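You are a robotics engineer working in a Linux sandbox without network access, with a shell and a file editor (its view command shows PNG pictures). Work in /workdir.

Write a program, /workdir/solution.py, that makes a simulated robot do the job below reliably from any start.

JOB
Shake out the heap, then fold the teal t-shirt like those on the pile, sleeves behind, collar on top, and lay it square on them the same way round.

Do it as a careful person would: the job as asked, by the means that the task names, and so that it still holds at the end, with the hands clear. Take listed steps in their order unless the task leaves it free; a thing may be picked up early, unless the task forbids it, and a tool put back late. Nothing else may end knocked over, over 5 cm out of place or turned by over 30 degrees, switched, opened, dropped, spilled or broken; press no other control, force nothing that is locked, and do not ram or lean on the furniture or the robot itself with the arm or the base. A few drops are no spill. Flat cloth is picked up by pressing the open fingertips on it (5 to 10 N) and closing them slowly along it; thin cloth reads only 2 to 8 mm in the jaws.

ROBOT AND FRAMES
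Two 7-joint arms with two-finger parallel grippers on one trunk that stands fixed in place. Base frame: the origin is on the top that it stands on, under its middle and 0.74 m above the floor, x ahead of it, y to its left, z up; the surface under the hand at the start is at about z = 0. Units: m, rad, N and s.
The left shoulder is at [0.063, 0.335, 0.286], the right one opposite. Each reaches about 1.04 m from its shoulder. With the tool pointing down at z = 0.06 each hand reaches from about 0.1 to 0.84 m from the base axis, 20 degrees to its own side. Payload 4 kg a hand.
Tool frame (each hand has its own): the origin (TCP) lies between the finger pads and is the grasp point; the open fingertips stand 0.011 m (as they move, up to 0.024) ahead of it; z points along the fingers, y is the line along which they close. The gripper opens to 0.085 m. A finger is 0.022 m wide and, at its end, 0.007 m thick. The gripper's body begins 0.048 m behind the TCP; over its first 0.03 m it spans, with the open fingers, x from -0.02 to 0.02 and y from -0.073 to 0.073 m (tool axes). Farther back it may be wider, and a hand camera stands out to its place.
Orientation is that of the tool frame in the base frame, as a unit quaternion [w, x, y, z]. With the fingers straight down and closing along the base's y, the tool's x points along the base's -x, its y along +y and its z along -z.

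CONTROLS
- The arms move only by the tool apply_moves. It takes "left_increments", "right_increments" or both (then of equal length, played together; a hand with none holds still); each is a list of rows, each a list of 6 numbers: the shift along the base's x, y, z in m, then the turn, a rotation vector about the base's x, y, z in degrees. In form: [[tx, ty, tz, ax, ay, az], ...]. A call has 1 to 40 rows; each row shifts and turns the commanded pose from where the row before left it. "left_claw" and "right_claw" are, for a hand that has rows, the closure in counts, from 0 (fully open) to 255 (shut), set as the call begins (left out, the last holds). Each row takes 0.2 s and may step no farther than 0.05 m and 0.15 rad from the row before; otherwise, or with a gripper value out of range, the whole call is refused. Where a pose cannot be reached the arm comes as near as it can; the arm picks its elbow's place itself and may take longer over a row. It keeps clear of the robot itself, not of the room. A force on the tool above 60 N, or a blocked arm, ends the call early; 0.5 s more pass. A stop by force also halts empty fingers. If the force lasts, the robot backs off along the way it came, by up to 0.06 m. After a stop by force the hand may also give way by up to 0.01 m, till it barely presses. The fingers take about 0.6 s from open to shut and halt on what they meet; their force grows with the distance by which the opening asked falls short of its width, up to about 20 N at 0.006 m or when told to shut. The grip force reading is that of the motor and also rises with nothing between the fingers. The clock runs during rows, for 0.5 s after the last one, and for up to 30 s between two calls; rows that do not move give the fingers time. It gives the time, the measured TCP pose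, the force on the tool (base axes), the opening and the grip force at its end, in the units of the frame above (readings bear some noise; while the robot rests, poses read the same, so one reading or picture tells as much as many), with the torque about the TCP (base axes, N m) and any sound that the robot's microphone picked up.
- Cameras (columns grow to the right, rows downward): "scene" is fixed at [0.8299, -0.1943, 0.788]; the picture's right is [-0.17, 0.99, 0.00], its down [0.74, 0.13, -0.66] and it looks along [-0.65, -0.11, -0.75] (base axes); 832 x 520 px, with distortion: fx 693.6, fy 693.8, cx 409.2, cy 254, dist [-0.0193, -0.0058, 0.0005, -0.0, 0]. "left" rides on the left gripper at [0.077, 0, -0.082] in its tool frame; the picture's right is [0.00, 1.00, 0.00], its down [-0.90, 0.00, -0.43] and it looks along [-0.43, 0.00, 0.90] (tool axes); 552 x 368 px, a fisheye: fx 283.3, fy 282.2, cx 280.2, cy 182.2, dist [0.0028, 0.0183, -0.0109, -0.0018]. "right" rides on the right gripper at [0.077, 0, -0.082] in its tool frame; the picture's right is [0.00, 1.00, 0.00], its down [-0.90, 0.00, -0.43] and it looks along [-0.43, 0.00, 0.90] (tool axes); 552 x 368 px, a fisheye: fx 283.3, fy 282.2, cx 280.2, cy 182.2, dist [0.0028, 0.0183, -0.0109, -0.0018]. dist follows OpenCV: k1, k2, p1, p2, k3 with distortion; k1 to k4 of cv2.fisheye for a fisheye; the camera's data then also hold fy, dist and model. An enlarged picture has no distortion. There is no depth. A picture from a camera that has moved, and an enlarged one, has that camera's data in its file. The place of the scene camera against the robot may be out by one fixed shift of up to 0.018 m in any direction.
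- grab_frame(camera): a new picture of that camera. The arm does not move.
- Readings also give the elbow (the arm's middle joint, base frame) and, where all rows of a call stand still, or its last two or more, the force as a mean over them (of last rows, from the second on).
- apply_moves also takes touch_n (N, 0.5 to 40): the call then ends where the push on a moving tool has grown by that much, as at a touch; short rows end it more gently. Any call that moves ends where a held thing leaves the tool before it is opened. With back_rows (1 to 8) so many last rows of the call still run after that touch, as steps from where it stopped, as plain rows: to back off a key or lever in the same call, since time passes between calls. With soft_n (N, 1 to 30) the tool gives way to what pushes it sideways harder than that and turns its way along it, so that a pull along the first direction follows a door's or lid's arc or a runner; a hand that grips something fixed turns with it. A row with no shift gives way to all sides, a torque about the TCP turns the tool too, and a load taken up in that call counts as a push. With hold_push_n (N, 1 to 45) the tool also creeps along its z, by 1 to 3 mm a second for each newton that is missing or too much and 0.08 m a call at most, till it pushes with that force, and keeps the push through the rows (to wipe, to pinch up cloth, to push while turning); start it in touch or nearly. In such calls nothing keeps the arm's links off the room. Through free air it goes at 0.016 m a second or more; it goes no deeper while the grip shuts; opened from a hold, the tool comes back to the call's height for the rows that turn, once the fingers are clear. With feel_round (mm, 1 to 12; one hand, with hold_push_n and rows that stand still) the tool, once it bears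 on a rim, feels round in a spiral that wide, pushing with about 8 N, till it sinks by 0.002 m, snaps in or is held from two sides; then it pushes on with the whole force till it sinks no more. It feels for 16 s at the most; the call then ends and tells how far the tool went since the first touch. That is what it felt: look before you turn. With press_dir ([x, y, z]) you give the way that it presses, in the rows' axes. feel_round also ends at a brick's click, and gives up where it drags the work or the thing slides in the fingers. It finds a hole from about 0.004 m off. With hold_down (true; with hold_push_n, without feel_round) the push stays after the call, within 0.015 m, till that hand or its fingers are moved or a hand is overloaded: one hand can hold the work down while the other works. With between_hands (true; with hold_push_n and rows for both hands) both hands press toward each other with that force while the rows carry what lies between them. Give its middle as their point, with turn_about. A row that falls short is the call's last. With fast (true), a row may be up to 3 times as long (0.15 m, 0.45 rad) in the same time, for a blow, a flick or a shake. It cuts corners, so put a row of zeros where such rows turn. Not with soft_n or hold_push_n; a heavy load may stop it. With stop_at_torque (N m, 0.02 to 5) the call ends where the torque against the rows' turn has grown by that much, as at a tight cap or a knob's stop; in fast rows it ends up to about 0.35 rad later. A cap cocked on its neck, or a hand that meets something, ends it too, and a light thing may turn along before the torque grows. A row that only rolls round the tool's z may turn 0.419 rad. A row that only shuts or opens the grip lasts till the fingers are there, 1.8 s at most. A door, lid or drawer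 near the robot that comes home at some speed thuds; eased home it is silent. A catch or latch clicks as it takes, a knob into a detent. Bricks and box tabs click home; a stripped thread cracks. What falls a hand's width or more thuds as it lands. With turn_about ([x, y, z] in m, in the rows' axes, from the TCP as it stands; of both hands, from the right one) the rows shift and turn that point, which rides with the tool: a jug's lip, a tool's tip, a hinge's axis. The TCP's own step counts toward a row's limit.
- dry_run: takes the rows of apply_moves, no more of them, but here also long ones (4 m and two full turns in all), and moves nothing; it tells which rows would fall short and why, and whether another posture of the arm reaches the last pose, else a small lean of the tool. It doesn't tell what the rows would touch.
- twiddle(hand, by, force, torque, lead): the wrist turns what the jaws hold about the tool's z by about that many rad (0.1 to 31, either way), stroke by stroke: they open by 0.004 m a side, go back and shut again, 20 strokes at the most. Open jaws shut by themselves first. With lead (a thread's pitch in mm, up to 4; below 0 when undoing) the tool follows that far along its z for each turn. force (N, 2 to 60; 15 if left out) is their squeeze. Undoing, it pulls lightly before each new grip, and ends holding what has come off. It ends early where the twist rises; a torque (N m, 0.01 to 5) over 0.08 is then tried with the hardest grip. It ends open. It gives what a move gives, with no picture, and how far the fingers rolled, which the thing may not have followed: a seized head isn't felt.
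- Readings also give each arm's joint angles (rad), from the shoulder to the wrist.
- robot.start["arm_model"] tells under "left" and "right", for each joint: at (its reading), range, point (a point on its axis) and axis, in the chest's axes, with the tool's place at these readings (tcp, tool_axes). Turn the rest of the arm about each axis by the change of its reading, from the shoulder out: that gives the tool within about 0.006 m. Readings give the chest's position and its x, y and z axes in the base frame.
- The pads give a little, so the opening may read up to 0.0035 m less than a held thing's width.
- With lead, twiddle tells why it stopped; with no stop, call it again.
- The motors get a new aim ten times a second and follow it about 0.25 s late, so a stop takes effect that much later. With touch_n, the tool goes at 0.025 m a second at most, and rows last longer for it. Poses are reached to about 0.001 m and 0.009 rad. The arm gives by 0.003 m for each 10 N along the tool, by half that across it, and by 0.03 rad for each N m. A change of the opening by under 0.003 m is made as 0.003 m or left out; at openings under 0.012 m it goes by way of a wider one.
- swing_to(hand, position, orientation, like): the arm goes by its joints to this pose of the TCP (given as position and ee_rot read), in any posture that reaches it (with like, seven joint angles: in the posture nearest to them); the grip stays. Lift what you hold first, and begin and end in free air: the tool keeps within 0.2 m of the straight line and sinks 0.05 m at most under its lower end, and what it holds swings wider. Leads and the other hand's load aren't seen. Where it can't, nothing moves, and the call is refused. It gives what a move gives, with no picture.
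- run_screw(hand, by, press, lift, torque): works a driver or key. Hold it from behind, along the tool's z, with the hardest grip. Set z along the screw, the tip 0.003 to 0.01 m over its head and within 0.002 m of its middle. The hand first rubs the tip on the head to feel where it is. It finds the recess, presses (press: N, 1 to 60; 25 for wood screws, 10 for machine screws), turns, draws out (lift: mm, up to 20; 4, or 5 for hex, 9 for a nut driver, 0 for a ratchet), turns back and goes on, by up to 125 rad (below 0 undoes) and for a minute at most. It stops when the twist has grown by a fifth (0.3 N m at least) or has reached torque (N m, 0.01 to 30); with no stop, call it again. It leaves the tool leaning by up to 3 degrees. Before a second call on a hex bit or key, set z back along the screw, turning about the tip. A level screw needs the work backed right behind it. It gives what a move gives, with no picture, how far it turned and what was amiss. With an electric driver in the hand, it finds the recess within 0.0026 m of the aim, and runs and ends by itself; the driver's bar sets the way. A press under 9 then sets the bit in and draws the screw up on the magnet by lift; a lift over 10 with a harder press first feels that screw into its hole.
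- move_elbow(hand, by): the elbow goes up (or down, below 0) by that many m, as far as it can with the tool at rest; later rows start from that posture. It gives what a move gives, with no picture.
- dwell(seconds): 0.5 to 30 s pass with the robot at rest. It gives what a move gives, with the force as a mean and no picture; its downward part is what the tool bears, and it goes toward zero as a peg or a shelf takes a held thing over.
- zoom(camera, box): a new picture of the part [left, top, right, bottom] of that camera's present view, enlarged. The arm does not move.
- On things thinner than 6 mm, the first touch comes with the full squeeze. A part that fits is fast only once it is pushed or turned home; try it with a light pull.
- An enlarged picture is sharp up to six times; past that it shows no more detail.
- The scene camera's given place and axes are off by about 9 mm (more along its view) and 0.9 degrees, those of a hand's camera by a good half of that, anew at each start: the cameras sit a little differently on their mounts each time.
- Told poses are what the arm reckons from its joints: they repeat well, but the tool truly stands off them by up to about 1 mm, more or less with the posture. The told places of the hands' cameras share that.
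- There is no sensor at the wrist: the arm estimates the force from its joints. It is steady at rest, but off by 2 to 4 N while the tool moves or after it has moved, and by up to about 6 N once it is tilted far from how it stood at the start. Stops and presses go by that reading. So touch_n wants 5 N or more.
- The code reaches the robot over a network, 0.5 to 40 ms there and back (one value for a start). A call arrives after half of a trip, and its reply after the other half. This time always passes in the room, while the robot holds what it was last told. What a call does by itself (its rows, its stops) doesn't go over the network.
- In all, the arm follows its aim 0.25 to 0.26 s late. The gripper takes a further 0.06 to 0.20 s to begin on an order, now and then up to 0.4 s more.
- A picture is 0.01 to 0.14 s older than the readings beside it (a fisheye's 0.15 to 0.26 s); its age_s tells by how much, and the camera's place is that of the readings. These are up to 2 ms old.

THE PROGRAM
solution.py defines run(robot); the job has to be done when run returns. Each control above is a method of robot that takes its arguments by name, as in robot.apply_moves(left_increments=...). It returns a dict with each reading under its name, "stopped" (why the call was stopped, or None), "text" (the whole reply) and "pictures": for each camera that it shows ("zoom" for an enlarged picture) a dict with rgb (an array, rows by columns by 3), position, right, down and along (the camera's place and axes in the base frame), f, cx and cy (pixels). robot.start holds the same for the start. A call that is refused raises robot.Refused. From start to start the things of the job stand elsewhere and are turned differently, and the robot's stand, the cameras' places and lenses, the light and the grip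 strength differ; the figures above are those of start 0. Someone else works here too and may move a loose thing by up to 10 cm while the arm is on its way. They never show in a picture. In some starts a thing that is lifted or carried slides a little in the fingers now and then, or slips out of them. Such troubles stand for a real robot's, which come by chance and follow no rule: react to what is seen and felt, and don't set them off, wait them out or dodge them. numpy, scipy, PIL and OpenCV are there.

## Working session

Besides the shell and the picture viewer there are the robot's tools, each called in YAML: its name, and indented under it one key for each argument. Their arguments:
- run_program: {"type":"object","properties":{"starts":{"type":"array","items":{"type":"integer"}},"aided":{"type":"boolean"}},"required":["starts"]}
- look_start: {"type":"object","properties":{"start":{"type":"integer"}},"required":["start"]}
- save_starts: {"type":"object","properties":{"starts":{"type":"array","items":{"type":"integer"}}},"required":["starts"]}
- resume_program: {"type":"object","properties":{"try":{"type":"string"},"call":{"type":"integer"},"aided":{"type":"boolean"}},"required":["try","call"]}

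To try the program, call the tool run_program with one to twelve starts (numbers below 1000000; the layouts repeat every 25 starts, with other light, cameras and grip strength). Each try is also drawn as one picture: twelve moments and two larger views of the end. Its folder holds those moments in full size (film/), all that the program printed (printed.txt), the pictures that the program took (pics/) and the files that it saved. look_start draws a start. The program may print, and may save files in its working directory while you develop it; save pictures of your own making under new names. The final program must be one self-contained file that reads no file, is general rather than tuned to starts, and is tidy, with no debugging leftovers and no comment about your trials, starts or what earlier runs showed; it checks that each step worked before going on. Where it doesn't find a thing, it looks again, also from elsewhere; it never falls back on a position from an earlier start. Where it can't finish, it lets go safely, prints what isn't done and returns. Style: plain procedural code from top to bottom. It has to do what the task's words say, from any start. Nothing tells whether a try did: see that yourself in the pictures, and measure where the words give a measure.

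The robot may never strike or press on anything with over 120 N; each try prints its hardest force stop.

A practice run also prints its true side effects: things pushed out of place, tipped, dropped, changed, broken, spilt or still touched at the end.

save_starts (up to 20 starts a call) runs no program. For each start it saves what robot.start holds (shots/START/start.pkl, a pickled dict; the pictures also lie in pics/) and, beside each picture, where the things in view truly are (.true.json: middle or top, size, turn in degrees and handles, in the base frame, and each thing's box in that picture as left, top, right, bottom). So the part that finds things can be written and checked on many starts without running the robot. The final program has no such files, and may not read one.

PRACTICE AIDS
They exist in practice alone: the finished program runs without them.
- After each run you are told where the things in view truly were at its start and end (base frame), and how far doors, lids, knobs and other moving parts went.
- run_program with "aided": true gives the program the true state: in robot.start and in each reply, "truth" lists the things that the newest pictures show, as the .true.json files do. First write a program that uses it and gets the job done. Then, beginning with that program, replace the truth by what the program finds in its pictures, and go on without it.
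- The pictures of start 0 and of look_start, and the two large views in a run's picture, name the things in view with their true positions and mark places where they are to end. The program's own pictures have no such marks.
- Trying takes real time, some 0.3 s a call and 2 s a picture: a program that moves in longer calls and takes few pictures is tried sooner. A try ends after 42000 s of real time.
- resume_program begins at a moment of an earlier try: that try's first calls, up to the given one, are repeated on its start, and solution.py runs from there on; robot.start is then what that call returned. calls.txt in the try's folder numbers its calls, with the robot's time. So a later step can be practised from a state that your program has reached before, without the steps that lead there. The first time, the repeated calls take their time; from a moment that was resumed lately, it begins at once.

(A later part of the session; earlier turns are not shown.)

```bash
cd /workdir/src; ls -la; cat build.sh; cat a_motion.py
```

```text
total 136
drwxr-xr-x 2 agent agent  4096 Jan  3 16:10 .
drwxr-xr-x 8 agent agent  4096 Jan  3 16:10 ..
-rw-r--r-- 1 agent agent 18697 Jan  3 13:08 a_motion.py
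-rw-r--r-- 1 agent agent 13448 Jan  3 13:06 b_see.py
-rwxr-xr-x 1 agent agent   167 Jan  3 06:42 build.sh
-rw-r--r-- 1 agent agent 17653 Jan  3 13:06 c_job.py
-rw-r--r-- 1 agent agent 49798 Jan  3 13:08 sol.py
-rw-r--r-- 1 agent agent  3726 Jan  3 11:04 wrap.py
-rw-r--r-- 1 agent agent  1069 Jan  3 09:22 x1.py
-rw-r--r-- 1 agent agent  1239 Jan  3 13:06 x2.py
-rw-r--r-- 1 agent agent  1034 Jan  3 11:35 x3.py
#!/bin/bash
cd /workdir/src; cat a_motion.py b_see.py c_job.py > sol.py
if [ -n "$1" ]; then cat sol.py wrap.py $1 > ../solution.py; else cp sol.py ../solution.py; fi
"""Shake out a heaped t-shirt, fold it like those on the pile and lay it square on them.

1. Find the pile, and use its print to true up the right hand's camera.
2. Lift the shirt by a tip, shake it, take its lowest corner too and draw it flat over the table's edge.
3. Lift it by the shoulders and lay it front up with its lower half tucked under.
4. Lift it along one side fold and lay it on the pile so that both sides and sleeves come under it.
Every step is checked in a picture or in the fingers, and is done again where it failed.
"""
from contextlib import suppress

import cv2
import numpy as np
from scipy.ndimage import gaussian_filter1d
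from scipy.optimize import least_squares, minimize
from scipy.spatial.transform import Rotation

HANDS = ("left", "right")
OTHER = {"left": "right", "right": "left"}
SIDE = {"left": 1, "right": -1}
OPEN = 0.085            # full opening of the jaws
TIP = 0.024             # shut fingertips ahead of the TCP
STEPS = 30              # steps of the job, repeats included, before it is given up
HELD = 0.0012           # smallest opening that means cloth in the jaws

# Balls (x, y, z in the tool frame, radius) that cover a hand, and the radii of those along the arm.
HAND_BALLS = np.array([[0, 0, 0, .02], [0, .04, -.06, .025], [0, -.04, -.06, .025], [0, 0, -.11, .045],
                       [0, 0, -.16, .047], [0, 0, -.21, .047], [0, 0, -.26, .05], [.077, 0, -.09, .025],
                       [.06, .025, -.15, .025], [.06, -.025, -.15, .025]])
RADII = np.r_[[0.05] * 3, [0.058] * 7, [0.052] * 5, HAND_BALLS[:, 3]]

# Balls (base frame) that cover the robot's mast, which leans backward, with its bracket and head.
MAST = np.vstack([np.linspace([-.022, 0, .13, .025], [-.155, 0, .68, .03], 10),
                  [[-.07, 0, .13, .025], [-.115, 0, .13, .025], [-.15, 0, .76, .04],
                   [-.115, .04, .83, .075], [-.115, -.04, .83, .075]]])

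# Joint angles through which either arm swings its hand level over the mast's head, to work behind the trunk.
OVER_THE_TOP = np.array([[0.8, -0.1, 0, 1.1, 0, 1.1, 1.2], [0.6, -0.25, -0.3, 0.45, 0, 1.1, 0],
                         [0.45, -0.25, -1.3, 0.45, 0, 0.98, 0], [0.3, -0.22, -2.3, 0.45, 0, 0.9, 0],
                         [0.3, -0.45, -2.4, 1.35, -0.3, 1.45, 0]])

# The job is described in a work frame whose x runs along the pile's shirts, from the collar down. With the
# work ahead of the trunk that is the base frame; behind it, the frame is turned with the pile.
#   lead: the hand on the pile's side, which shakes the shirt     swivel: degrees by which the elbows stand out
#   rear: room behind the shoulders     parked: places out of the way (base frame)     scan: where to look for the pile
#   over: bounds of the views from above     shake, landing: where the shirt is shaken and where its end comes down
AHEAD = {"lead": "left", "swivel": 0, "rear": 0.26, "parked": {"left": (0.44, 0.44), "right": (0.3, -0.72)},
         "scan": [0.1, -0.15, -0.4, 0.25], "over": ([0.28, -0.6], [0.46, 0]), "shake": (0.38, -0.25),
         "landing": (0.33, -0.47)}
BEHIND = {"lead": "right", "swivel": 30, "rear": 0.1, "parked": {"left": (-0.32, 0.36), "right": (-0.42, -0.42)},
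          "scan": [0.25, 0.45, 0.12], "over": ([0.28, -0.1], [0.34, 0]), "shake": (0.44, -0.08),
          "landing": (0.68, -0.15)}
TRUNK_PLACE = (0.2, -0.4)

# The plan view into which all pictures are redrawn: rows run along x, columns along y.
CELL = 0.002
PLAN = np.stack(np.meshgrid(np.arange(-0.1, 0.75, CELL), np.arange(-0.9, 0.7, CELL), indexing="ij"), -1)

# The cut of a t-shirt.
SHIRT_LENGTH = 0.652    # collar tips to hem
SHIRT_WIDTH = 0.48
PRINT_DEPTH = 0.200     # collar tips to the middle of the chest print
SHOULDER = 0.148        # collar tip to the place where a shoulder is held
SLOPE = 23              # degrees by which a shoulder falls away from the collar
HALF_YOKE = np.array([[0.04, 0.014], [0.076, 0], [0.1, 0.017], [0.136, 0.032], [0.174, 0.047], [0.208, 0.062]])
EASE = 0.01             # a fresh, round fold comes out this much larger than a pressed one
SIDE_GAP = 0.06         # opening with which the side fold is pinched

rig = {}                # the robot, its last reply, its commanded poses and what has been measured


# ---------------------------------------------------------------- geometry

def unit(v):
    return v / (np.linalg.norm(v, axis=-1, keepdims=True) + 1e-12)


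def turn(vector):
    return Rotation.from_rotvec(vector).as_matrix()


def turn_between(before, after):
    return Rotation.from_matrix(after @ before.T).as_rotvec()


def bearing(v):
    return np.degrees(np.arctan2(v[1], v[0]))


def axes(yaw):
    """Rows: the level direction with this bearing, and the one to its left."""
    c, s = np.cos(np.radians(yaw)), np.sin(np.radians(yaw))
    return np.array([[c, s], [-s, c]])


def near_angle(angle, wanted, period=360):
    return angle - period * np.round((angle - wanted) / period)


def excess(v):
    return np.maximum(v, 0) ** 2


# ---------------------------------------------------------------- moving

def at(x, y, z, yaw, lean=0, firm=1, tilt=0):
    """A waypoint of the fingertips. yaw is the bearing of the hand's camera side, lean the wanted lean of
    the fingers toward it, tilt that to its right, and firm how strongly they are kept to the tilt."""
    return np.array([x, y, z, yaw, np.radians(lean), np.radians(tilt), 1 / min(firm, 3), 1 / firm])


def tool_axes(yaw, lean):
    """Tool orientations for yaws and leans (toward the camera side, and across it)."""
    c, s = np.cos(np.radians(yaw)), np.sin(np.radians(yaw))
    x, y = np.stack([c, s, 0 * c], -1), np.stack([s, -c, 0 * c], -1)
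    tilt = lean[..., :1] * y - lean[..., 1:] * x
    return turn(tilt.reshape(-1, 3)).reshape(tilt.shape + (3,)) @ np.stack([x, y, np.cross(x, y)], -1)


def where(hand):
    """The commanded pose of a hand as a waypoint."""
    tcp, frame = rig["aim"][hand]
    normal = np.cross([0, 0, -1], frame[:, 2])
    tilt = unit(normal) * np.arctan2(np.linalg.norm(normal), -frame[2, 2])
    upright = turn(-tilt) @ frame
    return np.r_[tcp + TIP * frame[:, 2], bearing(upright[:, 0]), tilt @ upright[:, 1], -tilt @ upright[:, 0], 1, 1]


def outward(hand, point):
    """The yaw at which an arm's wrist is untwisted over a point: about its bearing from the shoulder."""
    return bearing(np.asarray(point)[:2] - rig["shoulder"][hand][:2]) + SIDE[hand] * rig["swivel"]


def to_work(points):
    return np.array(points) @ rig["work"] + rig["origin"]


def set_work_frame(yaw, origin=(0, 0)):
    """Work in a frame turned by yaw from the base's, in which the base's origin is at this place."""
    rig.update(work=turn([0, 0, np.radians(yaw)]), origin=np.r_[origin, 0])
    start = rig["robot"].start
    for hand in HANDS:
        joints = np.array(start["arm_model"][hand]["point"]) + start["chest position"]
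        rig["shoulder"][hand] = to_work(np.r_[joints[0, :2], joints[1, 2]])
    read_aims()


def read_aims():
    for hand in HANDS:
        w, x, y, z = rig["reply"][hand + "_ee_rot"]
        frame = Rotation.from_quat([x, y, z, w]).as_matrix()
        rig["aim"][hand] = to_work(rig["reply"][hand + "_position"]), rig["work"].T @ frame


def arm_balls(hand, tips, frames):
    """Centres of balls along an arm in its plain posture, and how far the poses strain its joints."""
    upper, fore, palm = rig["links"]
    shoulder = rig["shoulder"][hand]
    tcp = tips - TIP * frames[..., 2]
    wrist = tcp - palm * frames[..., 2]
    line = unit(wrist - shoulder)
    reach = np.linalg.norm(wrist - shoulder, axis=-1)
    cos = np.clip((upper ** 2 + reach ** 2 - fore ** 2) / (2 * upper * reach), -1, 0.999)[..., None]
    up, swivel = unit([0, 0, 1] - line * line[..., 2:]), np.radians(SIDE[hand] * rig["swivel"])
    elbow = shoulder + upper * (cos * line + np.sqrt(1 - cos ** 2) * (np.cos(swivel) * up + np.sin(swivel) * np.cross(line, up)))
    bend = np.arccos(np.clip((unit(wrist - elbow) * frames[..., 2]).sum(-1), -1, 1))
    strain = (excess(reach - (upper + fore - 0.02)) + excess(0.265 - reach) + 0.05 * excess(bend - 1.9)
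              + 0.2 * excess(0.13 - reach * np.hypot(line[..., 0], line[..., 1])))
    foot = shoulder * [1, 1, 0] + np.outer([0.04, 0.12, 0.2], [0, 0, 1])
    balls = [np.broadcast_to(foot, wrist.shape[:-1] + (3, 3)),
             shoulder + np.linspace(0, 1, 7)[:, None] * (elbow - shoulder)[..., None, :],
             elbow[..., None, :] + np.linspace(0.2, 1, 5)[:, None] * (wrist - elbow)[..., None, :],
             tcp[..., None, :] + HAND_BALLS[:, :3] @ np.swapaxes(frames, -1, -2)]
    return np.concatenate(balls, -2), strain


def crowding(path, leans):
    """For each step of a path: squared lack of reach, and of room between the arms, to the mast and behind."""
    balls, total, rear = [], 0, rig["shoulder"]["right"][0] - rig["rear"]
    for i, hand in enumerate(HANDS):
        p, strain = arm_balls(hand, path[:, i, :3], tool_axes(path[:, i, 3], leans[..., i, :]))
        own = np.linalg.norm(p[..., 15:, None, :] - p[..., None, :7, :], axis=-1) - RADII[15:, None] - RADII[:7]
        total = total + strain + excess(0.02 - own).sum((-1, -2))
        mast = np.linalg.norm(p[..., None, :] - to_work(MAST[:, :3]), axis=-1) - RADII[:, None] - MAST[:, 3]
        trunk = np.linalg.norm((p - to_work([-0.01, 0, 0]))[..., :2], axis=-1) - RADII
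        total = total + excess(0.03 - mast).sum((-1, -2)) + excess(0.075 - trunk).sum(-1)
        total = total + excess(RADII + rear - p[..., 0]).sum(-1)
        balls.append(p)
    room = np.linalg.norm(balls[0][..., :, None, :] - balls[1][..., None, :, :], axis=-1) - RADII[:, None] - RADII
    return total + excess(0.035 - room).sum((-1, -2))


def plan(ways):
    """Tool poses along the waypoints, with the hands leant just enough to reach and to clear each other."""
    count = max(len(way) for way in ways.values())
    corners = []
    for hand in HANDS:
        way = [where(hand)] + list(ways.get(hand, []))
        way = np.array(way + way[-1:] * (count + 1 - len(way)))
        way[0, 6:] = np.maximum(way[1, 6:], 0.2)
        way[:, 3] = [near_angle(point[3], outward(hand, point)) for point in way]
        corners.append(way)
    corners = np.stack(corners, 1)
    path = []
    for a, b in zip(corners, corners[1:]):
        steps = int(max(np.linalg.norm((b - a)[:, :3], axis=1).max() / 0.12, np.abs(b - a)[:, 3].max() / 60)) + 1
        path += [a + (b - a) * (k + 1) / steps for k in range(steps)]
    path = np.array(path)
    first = corners[0, :, 4:6]
    moving = np.array([[hand in ways] for hand in HANDS])
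    probes = np.vstack([np.zeros(4), 1e-4 * np.eye(4)]).reshape(5, 1, 2, 2)

    def cost(tenths):
        leans = tenths.reshape(-1, 2, 2) / 10
        crowd = 2000 * crowding(path, leans + probes)
        change = np.diff(np.concatenate([first[None], leans]), axis=0)
        off = leans - path[..., 4:6]
        slope = ((crowd[1:] - crowd[0]).T / 1e-4).reshape(-1, 2, 2) + 2 * off / path[..., 6:] + 4 * change
        slope[:-1] -= 4 * change[1:]
        total = crowd[0].sum() + (off ** 2 / path[..., 6:]).sum() + 2 * (change ** 2).sum()
        return total, (slope * moving).ravel() / 10

    guess = np.where(moving, (path[..., 4:6] + first) / 2, first)
    best = minimize(cost, 10 * guess.ravel(), jac=True, method="L-BFGS-B", options={"maxiter": 80, "ftol": 1e-5})
    leans = best.x.reshape(-1, 2, 2) / 10
    if crowding(path, leans).max() > 0.025 ** 2:
        raise RuntimeError("the arms have no room for a move")
    return {hand: [(tip - TIP * frame[:, 2], frame)
                   for tip, frame in zip(path[:, i, :3], tool_axes(path[:, i, 3], leans[:, i]))]
            for i, hand in enumerate(HANDS) if hand in ways}


def joint_signs(hand):
    return np.array([-SIDE[hand], 1, SIDE[hand], 1, SIDE[hand], 1, SIDE[hand]])


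def plain_posture(hand, point):
    """Joint angles at a waypoint with the elbow up and nothing twisted; bent over backward behind the trunk."""
    frame = tool_axes(point[3], point[4:6])
    upper, fore = unit(np.diff(arm_balls(hand, point[:3], frame)[0][[3, 9, 14]], axis=0)) @ rig["work"].T
    hinge, elbow = unit(np.cross(upper, fore)), np.arccos(upper @ fore)
    upper_frame = np.array([np.cross(hinge, upper), hinge, upper]).T
    wrist_turn = (upper_frame @ turn([0, elbow, 0])).T @ rig["work"] @ frame * [-1, -1, 1]
    shoulder, wrist = Rotation.from_matrix([upper_frame, wrist_turn]).as_euler("ZYZ")
    if rig["behind"] or abs(shoulder[2]) > np.pi / 2:
        shoulder = shoulder * [1, -1, 1] + [np.pi, 0, np.pi]
    if abs(wrist[0]) > 2:
        wrist = wrist * [1, -1, 1] + [np.pi, 0, np.pi]
    return near_angle(np.r_[shoulder, elbow, wrist], 0, 2 * np.pi) * joint_signs(hand)


def swing(hand, tcp, frame, joints):
    """Go to a pose by the joints, into the posture nearest to these joint angles."""
    quaternion = Rotation.from_matrix(rig["work"] @ frame).as_quat()
    rig["reply"] = rig["robot"].swing_to(hand=hand, position=(rig["work"] @ (tcp - rig["origin"])).tolist(),
                                         orientation=np.roll(quaternion, 1).tolist(), like=joints.tolist())
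    rig["aim"][hand] = tcp, frame
    if rig["reply"]["stopped"]:
        read_aims()
        raise RuntimeError(rig["reply"]["stopped"])


def swing_to_point(hand, point):
    frame = tool_axes(point[3], point[4:6])
    swing(hand, point[:3] - TIP * frame[:, 2], frame, plain_posture(hand, point))


def swing_to_joints(hand, joints):
    angles = joints * joint_signs(hand)
    upper = rig["work"].T @ Rotation.from_euler("ZYZ", angles[:3]).as_matrix()
    fore = upper @ turn([0, angles[3], 0])
    frame = fore @ Rotation.from_euler("ZYZ", angles[4:]).as_matrix() * [-1, -1, 1]
    swing(hand, rig["shoulder"][hand] + rig["links"] @ [upper[:, 2], fore[:, 2], frame[:, 2]], frame, joints)


def untwist(hands, most):
    """Elbows wander as the hands move: bring back those whose upper arm is twisted by more than most."""
    for hand in hands:
        twist = rig["reply"][hand + "_joint angles"][2] - plain_posture(hand, where(hand))[2]
        if abs(twist) > most and where(hand)[2] > 0.12:
            with suppress(rig["robot"].Refused):
                swing_to_point(hand, where(hand))


def play(rows, gaps=None, fast=False):
    """Send rows to the robot; gives how many of them were reached."""
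    claws = {hand + "_claw": int(round(255 * (1 - gap / OPEN))) for hand, gap in (gaps or {}).items()}
    count = len(next(iter(rows.values())))
    for i in range(0, count, 40):
        part = {hand + "_increments": (np.reshape(own[i:i + 40], (-1, 3)) @ rig["work"].T).reshape(-1, 6).tolist()
                for hand, own in rows.items()}
        reply = rig["reply"] = rig["robot"].apply_moves(**part, **claws, fast=fast)
        short = [int(reply[key].split()[1].strip(",")) for key in reply if "out of reach" in key]
        if reply["stopped"] or short:
            read_aims()
            if reply["stopped"]:
                raise RuntimeError(reply["stopped"])
            return i + min(short) - 1
    return count


def follow(poses, speed, gaps=None, tries=3):
    """Move the tools through poses together, at an even speed with a soft start and end."""
    poses = {hand: [rig["aim"][hand]] + way for hand, way in poses.items()}
    spin = min(max(3.5 * speed, 0.7), 1.8)
    spans = np.max([[max(np.linalg.norm(b[0] - a[0]) / speed, np.linalg.norm(turn_between(a[1], b[1])) / spin)
                     for a, b in zip(way, way[1:])] for way in poses.values()], axis=0) / 0.2 + 1e-6
    shares = np.ones(int(np.ceil(spans.sum())))
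    if len(shares) > 3:
        shares = np.r_[0.5, shares[1:], 0.5]
    marks = np.interp(np.cumsum(shares) / shares.sum() * spans.sum(), np.r_[0, np.cumsum(spans)], range(len(spans) + 1))
    stations, rows = {}, {}
    for hand, way in poses.items():
        own = stations[hand] = way[:1]
        for mark in marks:
            i = min(int(mark), len(spans) - 1)
            a, b = way[i:i + 2]
            own.append((a[0] + (mark - i) * (b[0] - a[0]), turn((mark - i) * turn_between(a[1], b[1])) @ a[1]))
        rows[hand] = [np.r_[b[0] - a[0], np.degrees(turn_between(a[1], b[1]))] for a, b in zip(own, own[1:])]
    size = np.array(list(rows.values()))
    fast = np.linalg.norm(size[..., :3], axis=-1).max() > 0.0499 or np.linalg.norm(size[..., 3:], axis=-1).max() > 8.5
    reached = play(rows, gaps, bool(fast))
    if reached == len(marks):
        rig["aim"].update({hand: way[-1] for hand, way in poses.items()})
    elif tries > 1:
        untwist(HANDS, 0)
        follow({hand: own[reached + 1:] for hand, own in stations.items()}, speed, gaps, tries - 1)
    else:
        raise RuntimeError("a hand fell short of its aim")


def move(ways, speed=0.45, gaps=None):
    if not all(holds(hand) for hand in HANDS):
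        untwist(HANDS, 0.9)
    follow(plan(ways), speed, gaps)


def set_jaws(gaps):
    play({hand: [np.zeros(6)] for hand in gaps}, gaps)


def holds(hand):
    return HELD < rig["reply"][hand + "_finger_gap"] < 0.025


def pinch(spots, gap, height=0.0):
    """Press the open fingertips on the cloth at each hand's (x, y, yaw) and shut them slowly along it."""
    def pressing(hand, opening):
        frame = rig["aim"][hand][1]
        ahead = TIP - 0.013 * (max(opening - 0.008, 0) / 0.077) ** 2
        tip = np.r_[spots[hand][:2], height - 0.001 + 0.011 * abs(frame[2, 0]) + opening / 2 * abs(frame[2, 1])]
        return [(tip - ahead * frame[:, 2], frame)]

    move({hand: [at(x, y, height + 0.13, yaw, firm=3)] for hand, (x, y, yaw) in spots.items()},
         gaps=dict.fromkeys(spots, gap))
    untwist(spots, 0.35)
    move({hand: [at(x, y, height + 0.06, yaw, firm=30), at(x, y, height + 0.012, yaw, firm=300)]
          for hand, (x, y, yaw) in spots.items()}, 0.2)
    follow({hand: pressing(hand, gap) for hand in spots}, 0.045)
    for opening in np.linspace(gap, 0, round(gap / 0.015) + 1)[1:]:
        with suppress(RuntimeError):    # cloth that gives way between the closing jaws can end a row
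            follow({hand: pressing(hand, opening) for hand in spots}, 0.2, dict.fromkeys(spots, opening))
    set_jaws(dict.fromkeys(spots, 0))
    if not all(holds(hand) for hand in spots):
        let_go(spots)
        raise RuntimeError("the fingers shut on nothing")


def let_go(hands, gap=0.04):
    """Open the jaws and rise clear of the cloth."""
    set_jaws(dict.fromkeys(hands, gap))
    move({hand: [at(*where(hand)[:2], max(where(hand)[2], 0.15), where(hand)[3], firm=3)] for hand in hands}, 0.3)


def parked(hand):
    place = to_work([*rig["parked"][hand], 0.3])
    return at(*place, outward(hand, place))
```

```bash
cd /workdir/src; cat b_see.py
```

```text
# ---------------------------------------------------------------- seeing

def pixels(picture, points, mount=np.zeros(6)):
    """Where points show in a hand's fisheye picture; mount is the camera's shift and turn on its mount."""
    frame = np.array([picture["right"], picture["down"], picture["along"]])
    local = ((points - np.array(picture["position"])) @ frame.T - mount[:3]) @ turn(mount[3:])
    radius = np.hypot(local[..., 0], local[..., 1]) + 1e-12
    angle = np.arctan2(radius, local[..., 2])
    bent = angle * np.polyval(np.r_[picture["dist"][::-1], 1], np.minimum(angle, 1.2) ** 2)
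    return local[..., :2] * (bent / radius)[..., None] * [picture["f"], picture["fy"]] + [picture["cx"], picture["cy"]]


def take_picture(hand):
    """A picture from a hand's camera, once the arm has come to rest."""
    rig["reply"] = rig["robot"].dwell(seconds=0.5)
    picture = rig["robot"].grab_frame(camera=hand)["pictures"][hand]
    turned = {name: np.array(picture[name]) @ rig["work"] for name in ("right", "down", "along")}
    return dict(picture, **turned, position=to_work(picture["position"]), hand=hand)


def balanced(rgb):
    """The colours of a picture, scaled so that the bright table top is a neutral grey."""
    light = rgb.sum(-1)
    return (rgb * (200 / np.median(rgb[light >= np.percentile(light, 85)], axis=0))).astype(np.float32)


def plan_view(picture, height):
    """The picture redrawn as seen from straight above, true for things at this height."""
    points = np.dstack([PLAN, np.full(PLAN.shape[:2], height)])
    uv = pixels(picture, points, rig["mount"][picture["hand"]]).astype(np.float32)
    return cv2.remap(balanced(picture["rgb"]), uv[..., 0], uv[..., 1], cv2.INTER_LINEAR)


def disc(radius):
    return cv2.getStructuringElement(cv2.MORPH_ELLIPSE, (2 * round(radius / CELL) + 1,) * 2)


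def teal_tint(rgb):
    colour = cv2.GaussianBlur(rgb, (0, 0), 0.7)
    return (colour[..., 1:].min(-1) - colour[..., 0]) / (colour.sum(-1) + 30)


def work_is_behind(picture):
    """Whether the teal things in a picture of the scene lie behind the trunk."""
    teal = (teal_tint(balanced(picture["rgb"])) > 0.06).astype(np.uint8)
    rows, columns = np.nonzero(cv2.morphologyEx(teal, cv2.MORPH_OPEN, np.ones((7, 7))))
    rays = (np.c_[columns - picture["cx"], rows - picture["cy"], 0 * rows + picture["f"]]
            @ [picture["right"], picture["down"], picture["along"]])
    return len(rays) > 0 and np.median(picture["position"][0] - picture["position"][2] * rays[:, 0] / rays[:, 2]) < 0


def teal_patches(view, region=True):
    """Filled masks of the teal things in a plan view, largest first."""
    tint = teal_tint(view)
    teal = tint > 0.45 * np.median(np.r_[tint[tint > 0.07], 0.1])
    teal = cv2.morphologyEx((teal & region).astype(np.uint8), cv2.MORPH_OPEN, disc(CELL))
    rims = sorted(cv2.findContours(teal, cv2.RETR_EXTERNAL, cv2.CHAIN_APPROX_NONE)[0], key=cv2.contourArea)[::-1]
    return [cv2.drawContours(np.zeros_like(teal), [rim], 0, 1, -1) for rim in rims
            if cv2.contourArea(rim) * CELL ** 2 > 0.002]


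def outline(patch):
    """The rim of a patch, anticlockwise, with one point a cell."""
    rim = max(cv2.findContours(patch, cv2.RETR_EXTERNAL, cv2.CHAIN_APPROX_NONE)[0], key=len)[:, 0]
    rim = gaussian_filter1d(PLAN[rim[:, 1], rim[:, 0]], 1.2, axis=0, mode="wrap")
    if cv2.contourArea(rim.astype(np.float32), True) < 0:
        rim = rim[::-1]
    run_of = np.r_[0, np.cumsum(np.linalg.norm(np.diff(rim, axis=0), axis=1))]
    return np.stack([np.interp(np.arange(0, run_of[-1], CELL), run_of, column) for column in rim.T], 1)


def find_print(view, patch):
    """The white chest print on a patch as two points on its long axis, right one first, or None."""
    inside = cv2.erode(patch, disc(0.012)) > 0
    if not inside.any():
        return None
    red = view[..., 0]
    cloth, brightest = np.median(red[inside]), np.percentile(red[inside], 99.7)
    if brightest < 1.45 * cloth:
        return None
    white = np.clip((red - cloth) / (brightest - cloth) - 0.3, 0, 0.5) * inside
    count, labels = cv2.connectedComponents(cv2.dilate((white > 0.1).astype(np.uint8), disc(0.012)))
    for label in sorted(range(1, count), key=lambda k: -white[labels == k].sum())[:3]:
        points, weights = PLAN[labels == label], white[labels == label]
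        middle = np.average(points, axis=0, weights=weights)
        spread, directions = np.linalg.eigh(np.cov(points.T, aweights=weights, bias=True))
        if 0.006 ** 2 < spread[0] < 0.024 ** 2 and 0.028 ** 2 < spread[1] < 0.055 ** 2:
            arm = directions[:, 1] * np.sqrt(spread[1]) * (1 if directions[1, 1] > 0 else -1)
            return np.array([middle - arm, middle + arm])
    return None


def find_pile(picture, height):
    """The teal oblong with a print on it: its middle, yaw (from collar to fold), length, width and print."""
    view = plan_view(picture, height)
    for patch in teal_patches(view):
        rim, mark = outline(patch), find_print(view, patch)
        _, sides, angle = cv2.minAreaRect(rim.astype(np.float32))
        if mark is None or patch.sum() * CELL ** 2 < 0.8 * np.prod(sides) or not 0.2 < min(sides) <= max(sides) < 0.45:
            continue
        yaw = near_angle(angle, bearing(mark[1] - mark[0]) - 90, 90)
        along, across = axes(yaw) @ (rim - mark.mean(0)).T
        left, right = (np.median(across[(abs(along) < 0.12) & (across * side > 0)]) for side in (1, -1))
        collar, fold = along.min(), np.median(along[(abs(across) < 0.1) & (along > 0)])
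        middle = mark.mean(0) + np.array([collar + fold, left + right]) / 2 @ axes(yaw)
        return {"middle": middle, "yaw": yaw, "length": fold - collar, "width": left - right, "top": height,
                "print": mark, "slant": bearing(mark[1] - mark[0]) - yaw, "near": rim[:, 1].min()}
    return None


def true_up_camera(pictures, height):
    """Fit the right camera's seat to views of the pile's print from all round; gives the pile's height."""
    seen = []
    for picture in pictures:
        view = plan_view(picture, height)
        for patch in teal_patches(view):
            mark = find_print(view, patch)
            if mark is not None and np.linalg.norm(mark - rig["pile"]["print"], axis=1).max() < 0.05:
                seen.append((picture, pixels(picture, np.c_[mark, [height] * 2])))
    if len(seen) < 4:
        return None

    def misfit(x):
        mark = np.c_[x[6:10].reshape(2, 2), [x[10]] * 2]
        off = np.array([pixels(picture, mark, x[:6]) - uv for picture, uv in seen])
        return np.r_[off.mean(1).ravel() / 0.4, (off[:, 1] - off[:, 0]).ravel() / 1.5, x[:3] / 0.004, x[3:6] / 0.008]

    fit = least_squares(misfit, np.r_[np.zeros(6), rig["pile"]["print"].ravel(), height], x_scale=0.01)
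    if np.abs(fit.fun).max() > 5:
        return None
    rig["mount"]["right"] = fit.x[:6]
    return fit.x[10]


def find_table_edge(picture):
    """x of the table's far edge: where its bright top ends, beside the pile."""
    x, y = PLAN[:, 0, 0], PLAN[0, :, 1]
    red = plan_view(picture, 0)[:, (y < rig["pile"]["near"] - 0.03) & (y > -0.65), 0]
    light = np.percentile(red, 60, axis=1)
    in_view = np.roll(red.min(1) > 0, -5) & (x > rig["pile"]["middle"][0] + 0.05)
    return x[np.argmin(gaussian_filter1d(light, 1.5, order=1) * in_view)]


def beside_pile():
    """Mask of the part of the plan view in which the shirt is worked on."""
    behind = PLAN[..., 0] < rig["pile"]["middle"][0] - rig["pile"]["length"] / 2 - 0.04
    return (PLAN[..., 1] > -0.85) & ((PLAN[..., 1] < rig["pile"]["near"] - 0.015) | behind)


def grip_on_tip(patch, tip, depth=0.042):
    """(x, y, yaw) for pinching a tip of cloth: a little inside it, closing where the cloth is narrowest."""
    cloth = PLAN[patch > 0]
    spot = cloth[np.linalg.norm(cloth - tip, axis=1) < depth].mean(0)
    near = cloth[np.linalg.norm(cloth - spot, axis=1) < 0.06] - spot
    yaw = min(range(0, 180, 10), key=lambda a: np.exp(-(near @ axes(a)[0] / 0.02) ** 2).sum())
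    return spot[0], spot[1], yaw


def find_tip(patch, toward):
    """The point of a patch that stands out farthest, the more so toward a side, among those that can be pinched."""
    free = (PLAN[..., 0] < rig["edge"] - 0.015) & (PLAN[..., 1] < rig["pile"]["near"] - 0.04) & (PLAN[..., 1] > -0.73)
    for foot, room in [(rig["origin"], 0.15), (to_work([-0.11, 0, 0]), 0.09)] + [(p, 0.17) for p in rig["shoulder"].values()]:
        free &= np.linalg.norm(PLAN - foot[:2], axis=-1) > room
    score = np.linalg.norm(PLAN - PLAN[patch > 0].mean(0) + toward, axis=-1) * patch * free
    return PLAN.reshape(-1, 2)[score.argmax()] if score.any() else None


def find_yoke(rim, reach=5):
    """Indices of the two collar tips on an outline that shows the neck and both shoulders, or None.
    reach is how many points of HALF_YOKE beyond the neck have to match on each side."""
    count = len(rim)
    before, after = unit(rim - np.roll(rim, 7, 0)), unit(np.roll(rim, -7, 0) - rim)
    bend = np.arctan2(before[:, 0] * after[:, 1] - before[:, 1] * after[:, 0], (before * after).sum(1))
    tips = np.flatnonzero((bend > 0.5) & (bend >= np.max([np.roll(bend, k) for k in range(-6, 7)], axis=0)))
    half = HALF_YOKE[:reach + 1]
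    shape = np.vstack([half[::-1] * [-1, 1], [[0, 0.019]], half]) @ [1, 1j]
    steps = np.round(np.array([0, 0.03, 0.07, 0.11, SHOULDER])[:reach] / CELL).astype(int)
    best, least = None, 0.0026 * reach
    for a in tips:
        for b in a + (tips - a) % count:
            if not 0.13 < (b - a) * CELL < 0.21:
                continue
            points = rim[np.r_[a - steps[::-1], a + (b - a) * np.arange(1, 4) // 4, b + steps] % count] @ [1, 1j]
            points, model = points - points.mean(), shape - shape.mean()
            points = points * np.exp(-1j * np.angle(points @ model.conj()))
            dip = (points[reach + 1] - (points[reach - 1] + points[reach + 3]) / 2).imag
            misfit = np.sqrt(np.mean(np.abs(points - model) ** 2))
            if dip > 0.008 and misfit < least:
                best, least = (a, b), misfit
    return best


def find_shoulders(view, patch):
    """Each hand's (x, y, yaw) for pinching a shoulder so that the shirt will hang facing along x, or None."""
    rim = outline(patch)
    yoke = find_yoke(rim)
    if yoke is None:
        return None
    spots = []
    for i in (yoke[0] - round(P["shoulder"] / CELL), yoke[1] + round(P["shoulder"] / CELL)):
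        yaw = bearing(rim[(i + 12) % len(rim)] - rim[(i - 12) % len(rim)])
        spots.append(np.r_[rim[i % len(rim)] + P["inset"] * axes(yaw)[1], yaw])
    collar = rim[np.array(yoke) % len(rim)]
    chest = collar.mean(0) + 0.17 * axes(bearing(collar[1] - collar[0]))[1]
    red = view[(np.linalg.norm(PLAN - chest, axis=-1) < 0.07) & (cv2.erode(patch, disc(0.012)) > 0), 0]
    front_up = (red > 1.6 * np.median(view[patch > 0, 0])).sum() > 60
    lead, other = rig["lead"], OTHER[rig["lead"]]
    spots = dict(zip((lead, other) if front_up else (other, lead), spots))
    line = (spots[other] - spots[lead])[:2]
    crossed = unit(line) @ unit(rig["shoulder"][other] - rig["shoulder"][lead])[:2] < 0.6
    if crossed or max(spots[lead][0], spots[other][0]) > rig["edge"] - 0.02:
        return None
    return {hand: (x, y, near_angle(yaw, bearing(line), 180)) for hand, (x, y, yaw) in spots.items()}


def find_half_fold(view, patch):
    """A shirt lying front up with its lower half under it: middle of the fold, yaw toward it and length."""
    mark = find_print(view, patch)
    if mark is None:
        return None
    rim, chest = outline(patch), mark.mean(0)
    yaw = bearing(mark[1] - mark[0]) - rig["pile"]["slant"]
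    along, across = axes(yaw) @ (rim - chest).T
    on_fold = (along > 0) & (abs(across) < 0.15)
    slope, depth = np.polyfit(across[on_fold], along[on_fold], 1)
    bow = np.abs(along[on_fold] - depth - slope * across[on_fold]).max()
    if abs(yaw) > 20 or bow > 0.015 or min(across.max(), -across.min()) < 0.19:
        return None
    yaw -= np.degrees(np.arctan(slope)) / 2
    collar = np.array([-PRINT_DEPTH, 0])
    yoke = find_yoke(rim, 2)
    if yoke is not None:
        seen = axes(yaw) @ (rim[np.array(yoke) % len(rim)].mean(0) - chest)
        collar = seen if np.linalg.norm(seen - collar) < 0.025 else collar
    return {"fold": chest + np.array([depth, collar[1] / 2]) @ axes(yaw), "yaw": yaw, "length": depth - collar[0],
            "skew": slope}



def find_overhang(picture):
    """The same for a half-folded shirt lying across the pile, from its print and the side that is on the table."""
    pile = rig["pile"]
    view = plan_view(picture, pile["top"])
    whole, beside = teal_patches(view), teal_patches(plan_view(picture, 0.004), PLAN[..., 1] < pile["near"] - 0.03)
    mark = find_print(view, whole[0]) if whole and beside else None
    if mark is None:
        return None
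    yaw = bearing(mark[1] - mark[0]) - pile["slant"]
    along, across = axes(yaw) @ (outline(beside[0]) - mark.mean(0)).T
    on_fold, on_side = along > along.max() - 0.02, (abs(along - along.max() + 0.06) < 0.03) & (across < -0.17)
    if abs(yaw) > 20 or not on_side.any():
        return None
    depth, middle = np.median(along[on_fold]), np.median(across[on_side]) + SHIRT_WIDTH / 2
    return {"fold": mark.mean(0) + np.array([depth, middle]) @ axes(yaw), "yaw": yaw, "length": depth + PRINT_DEPTH,
            "skew": 0}
```

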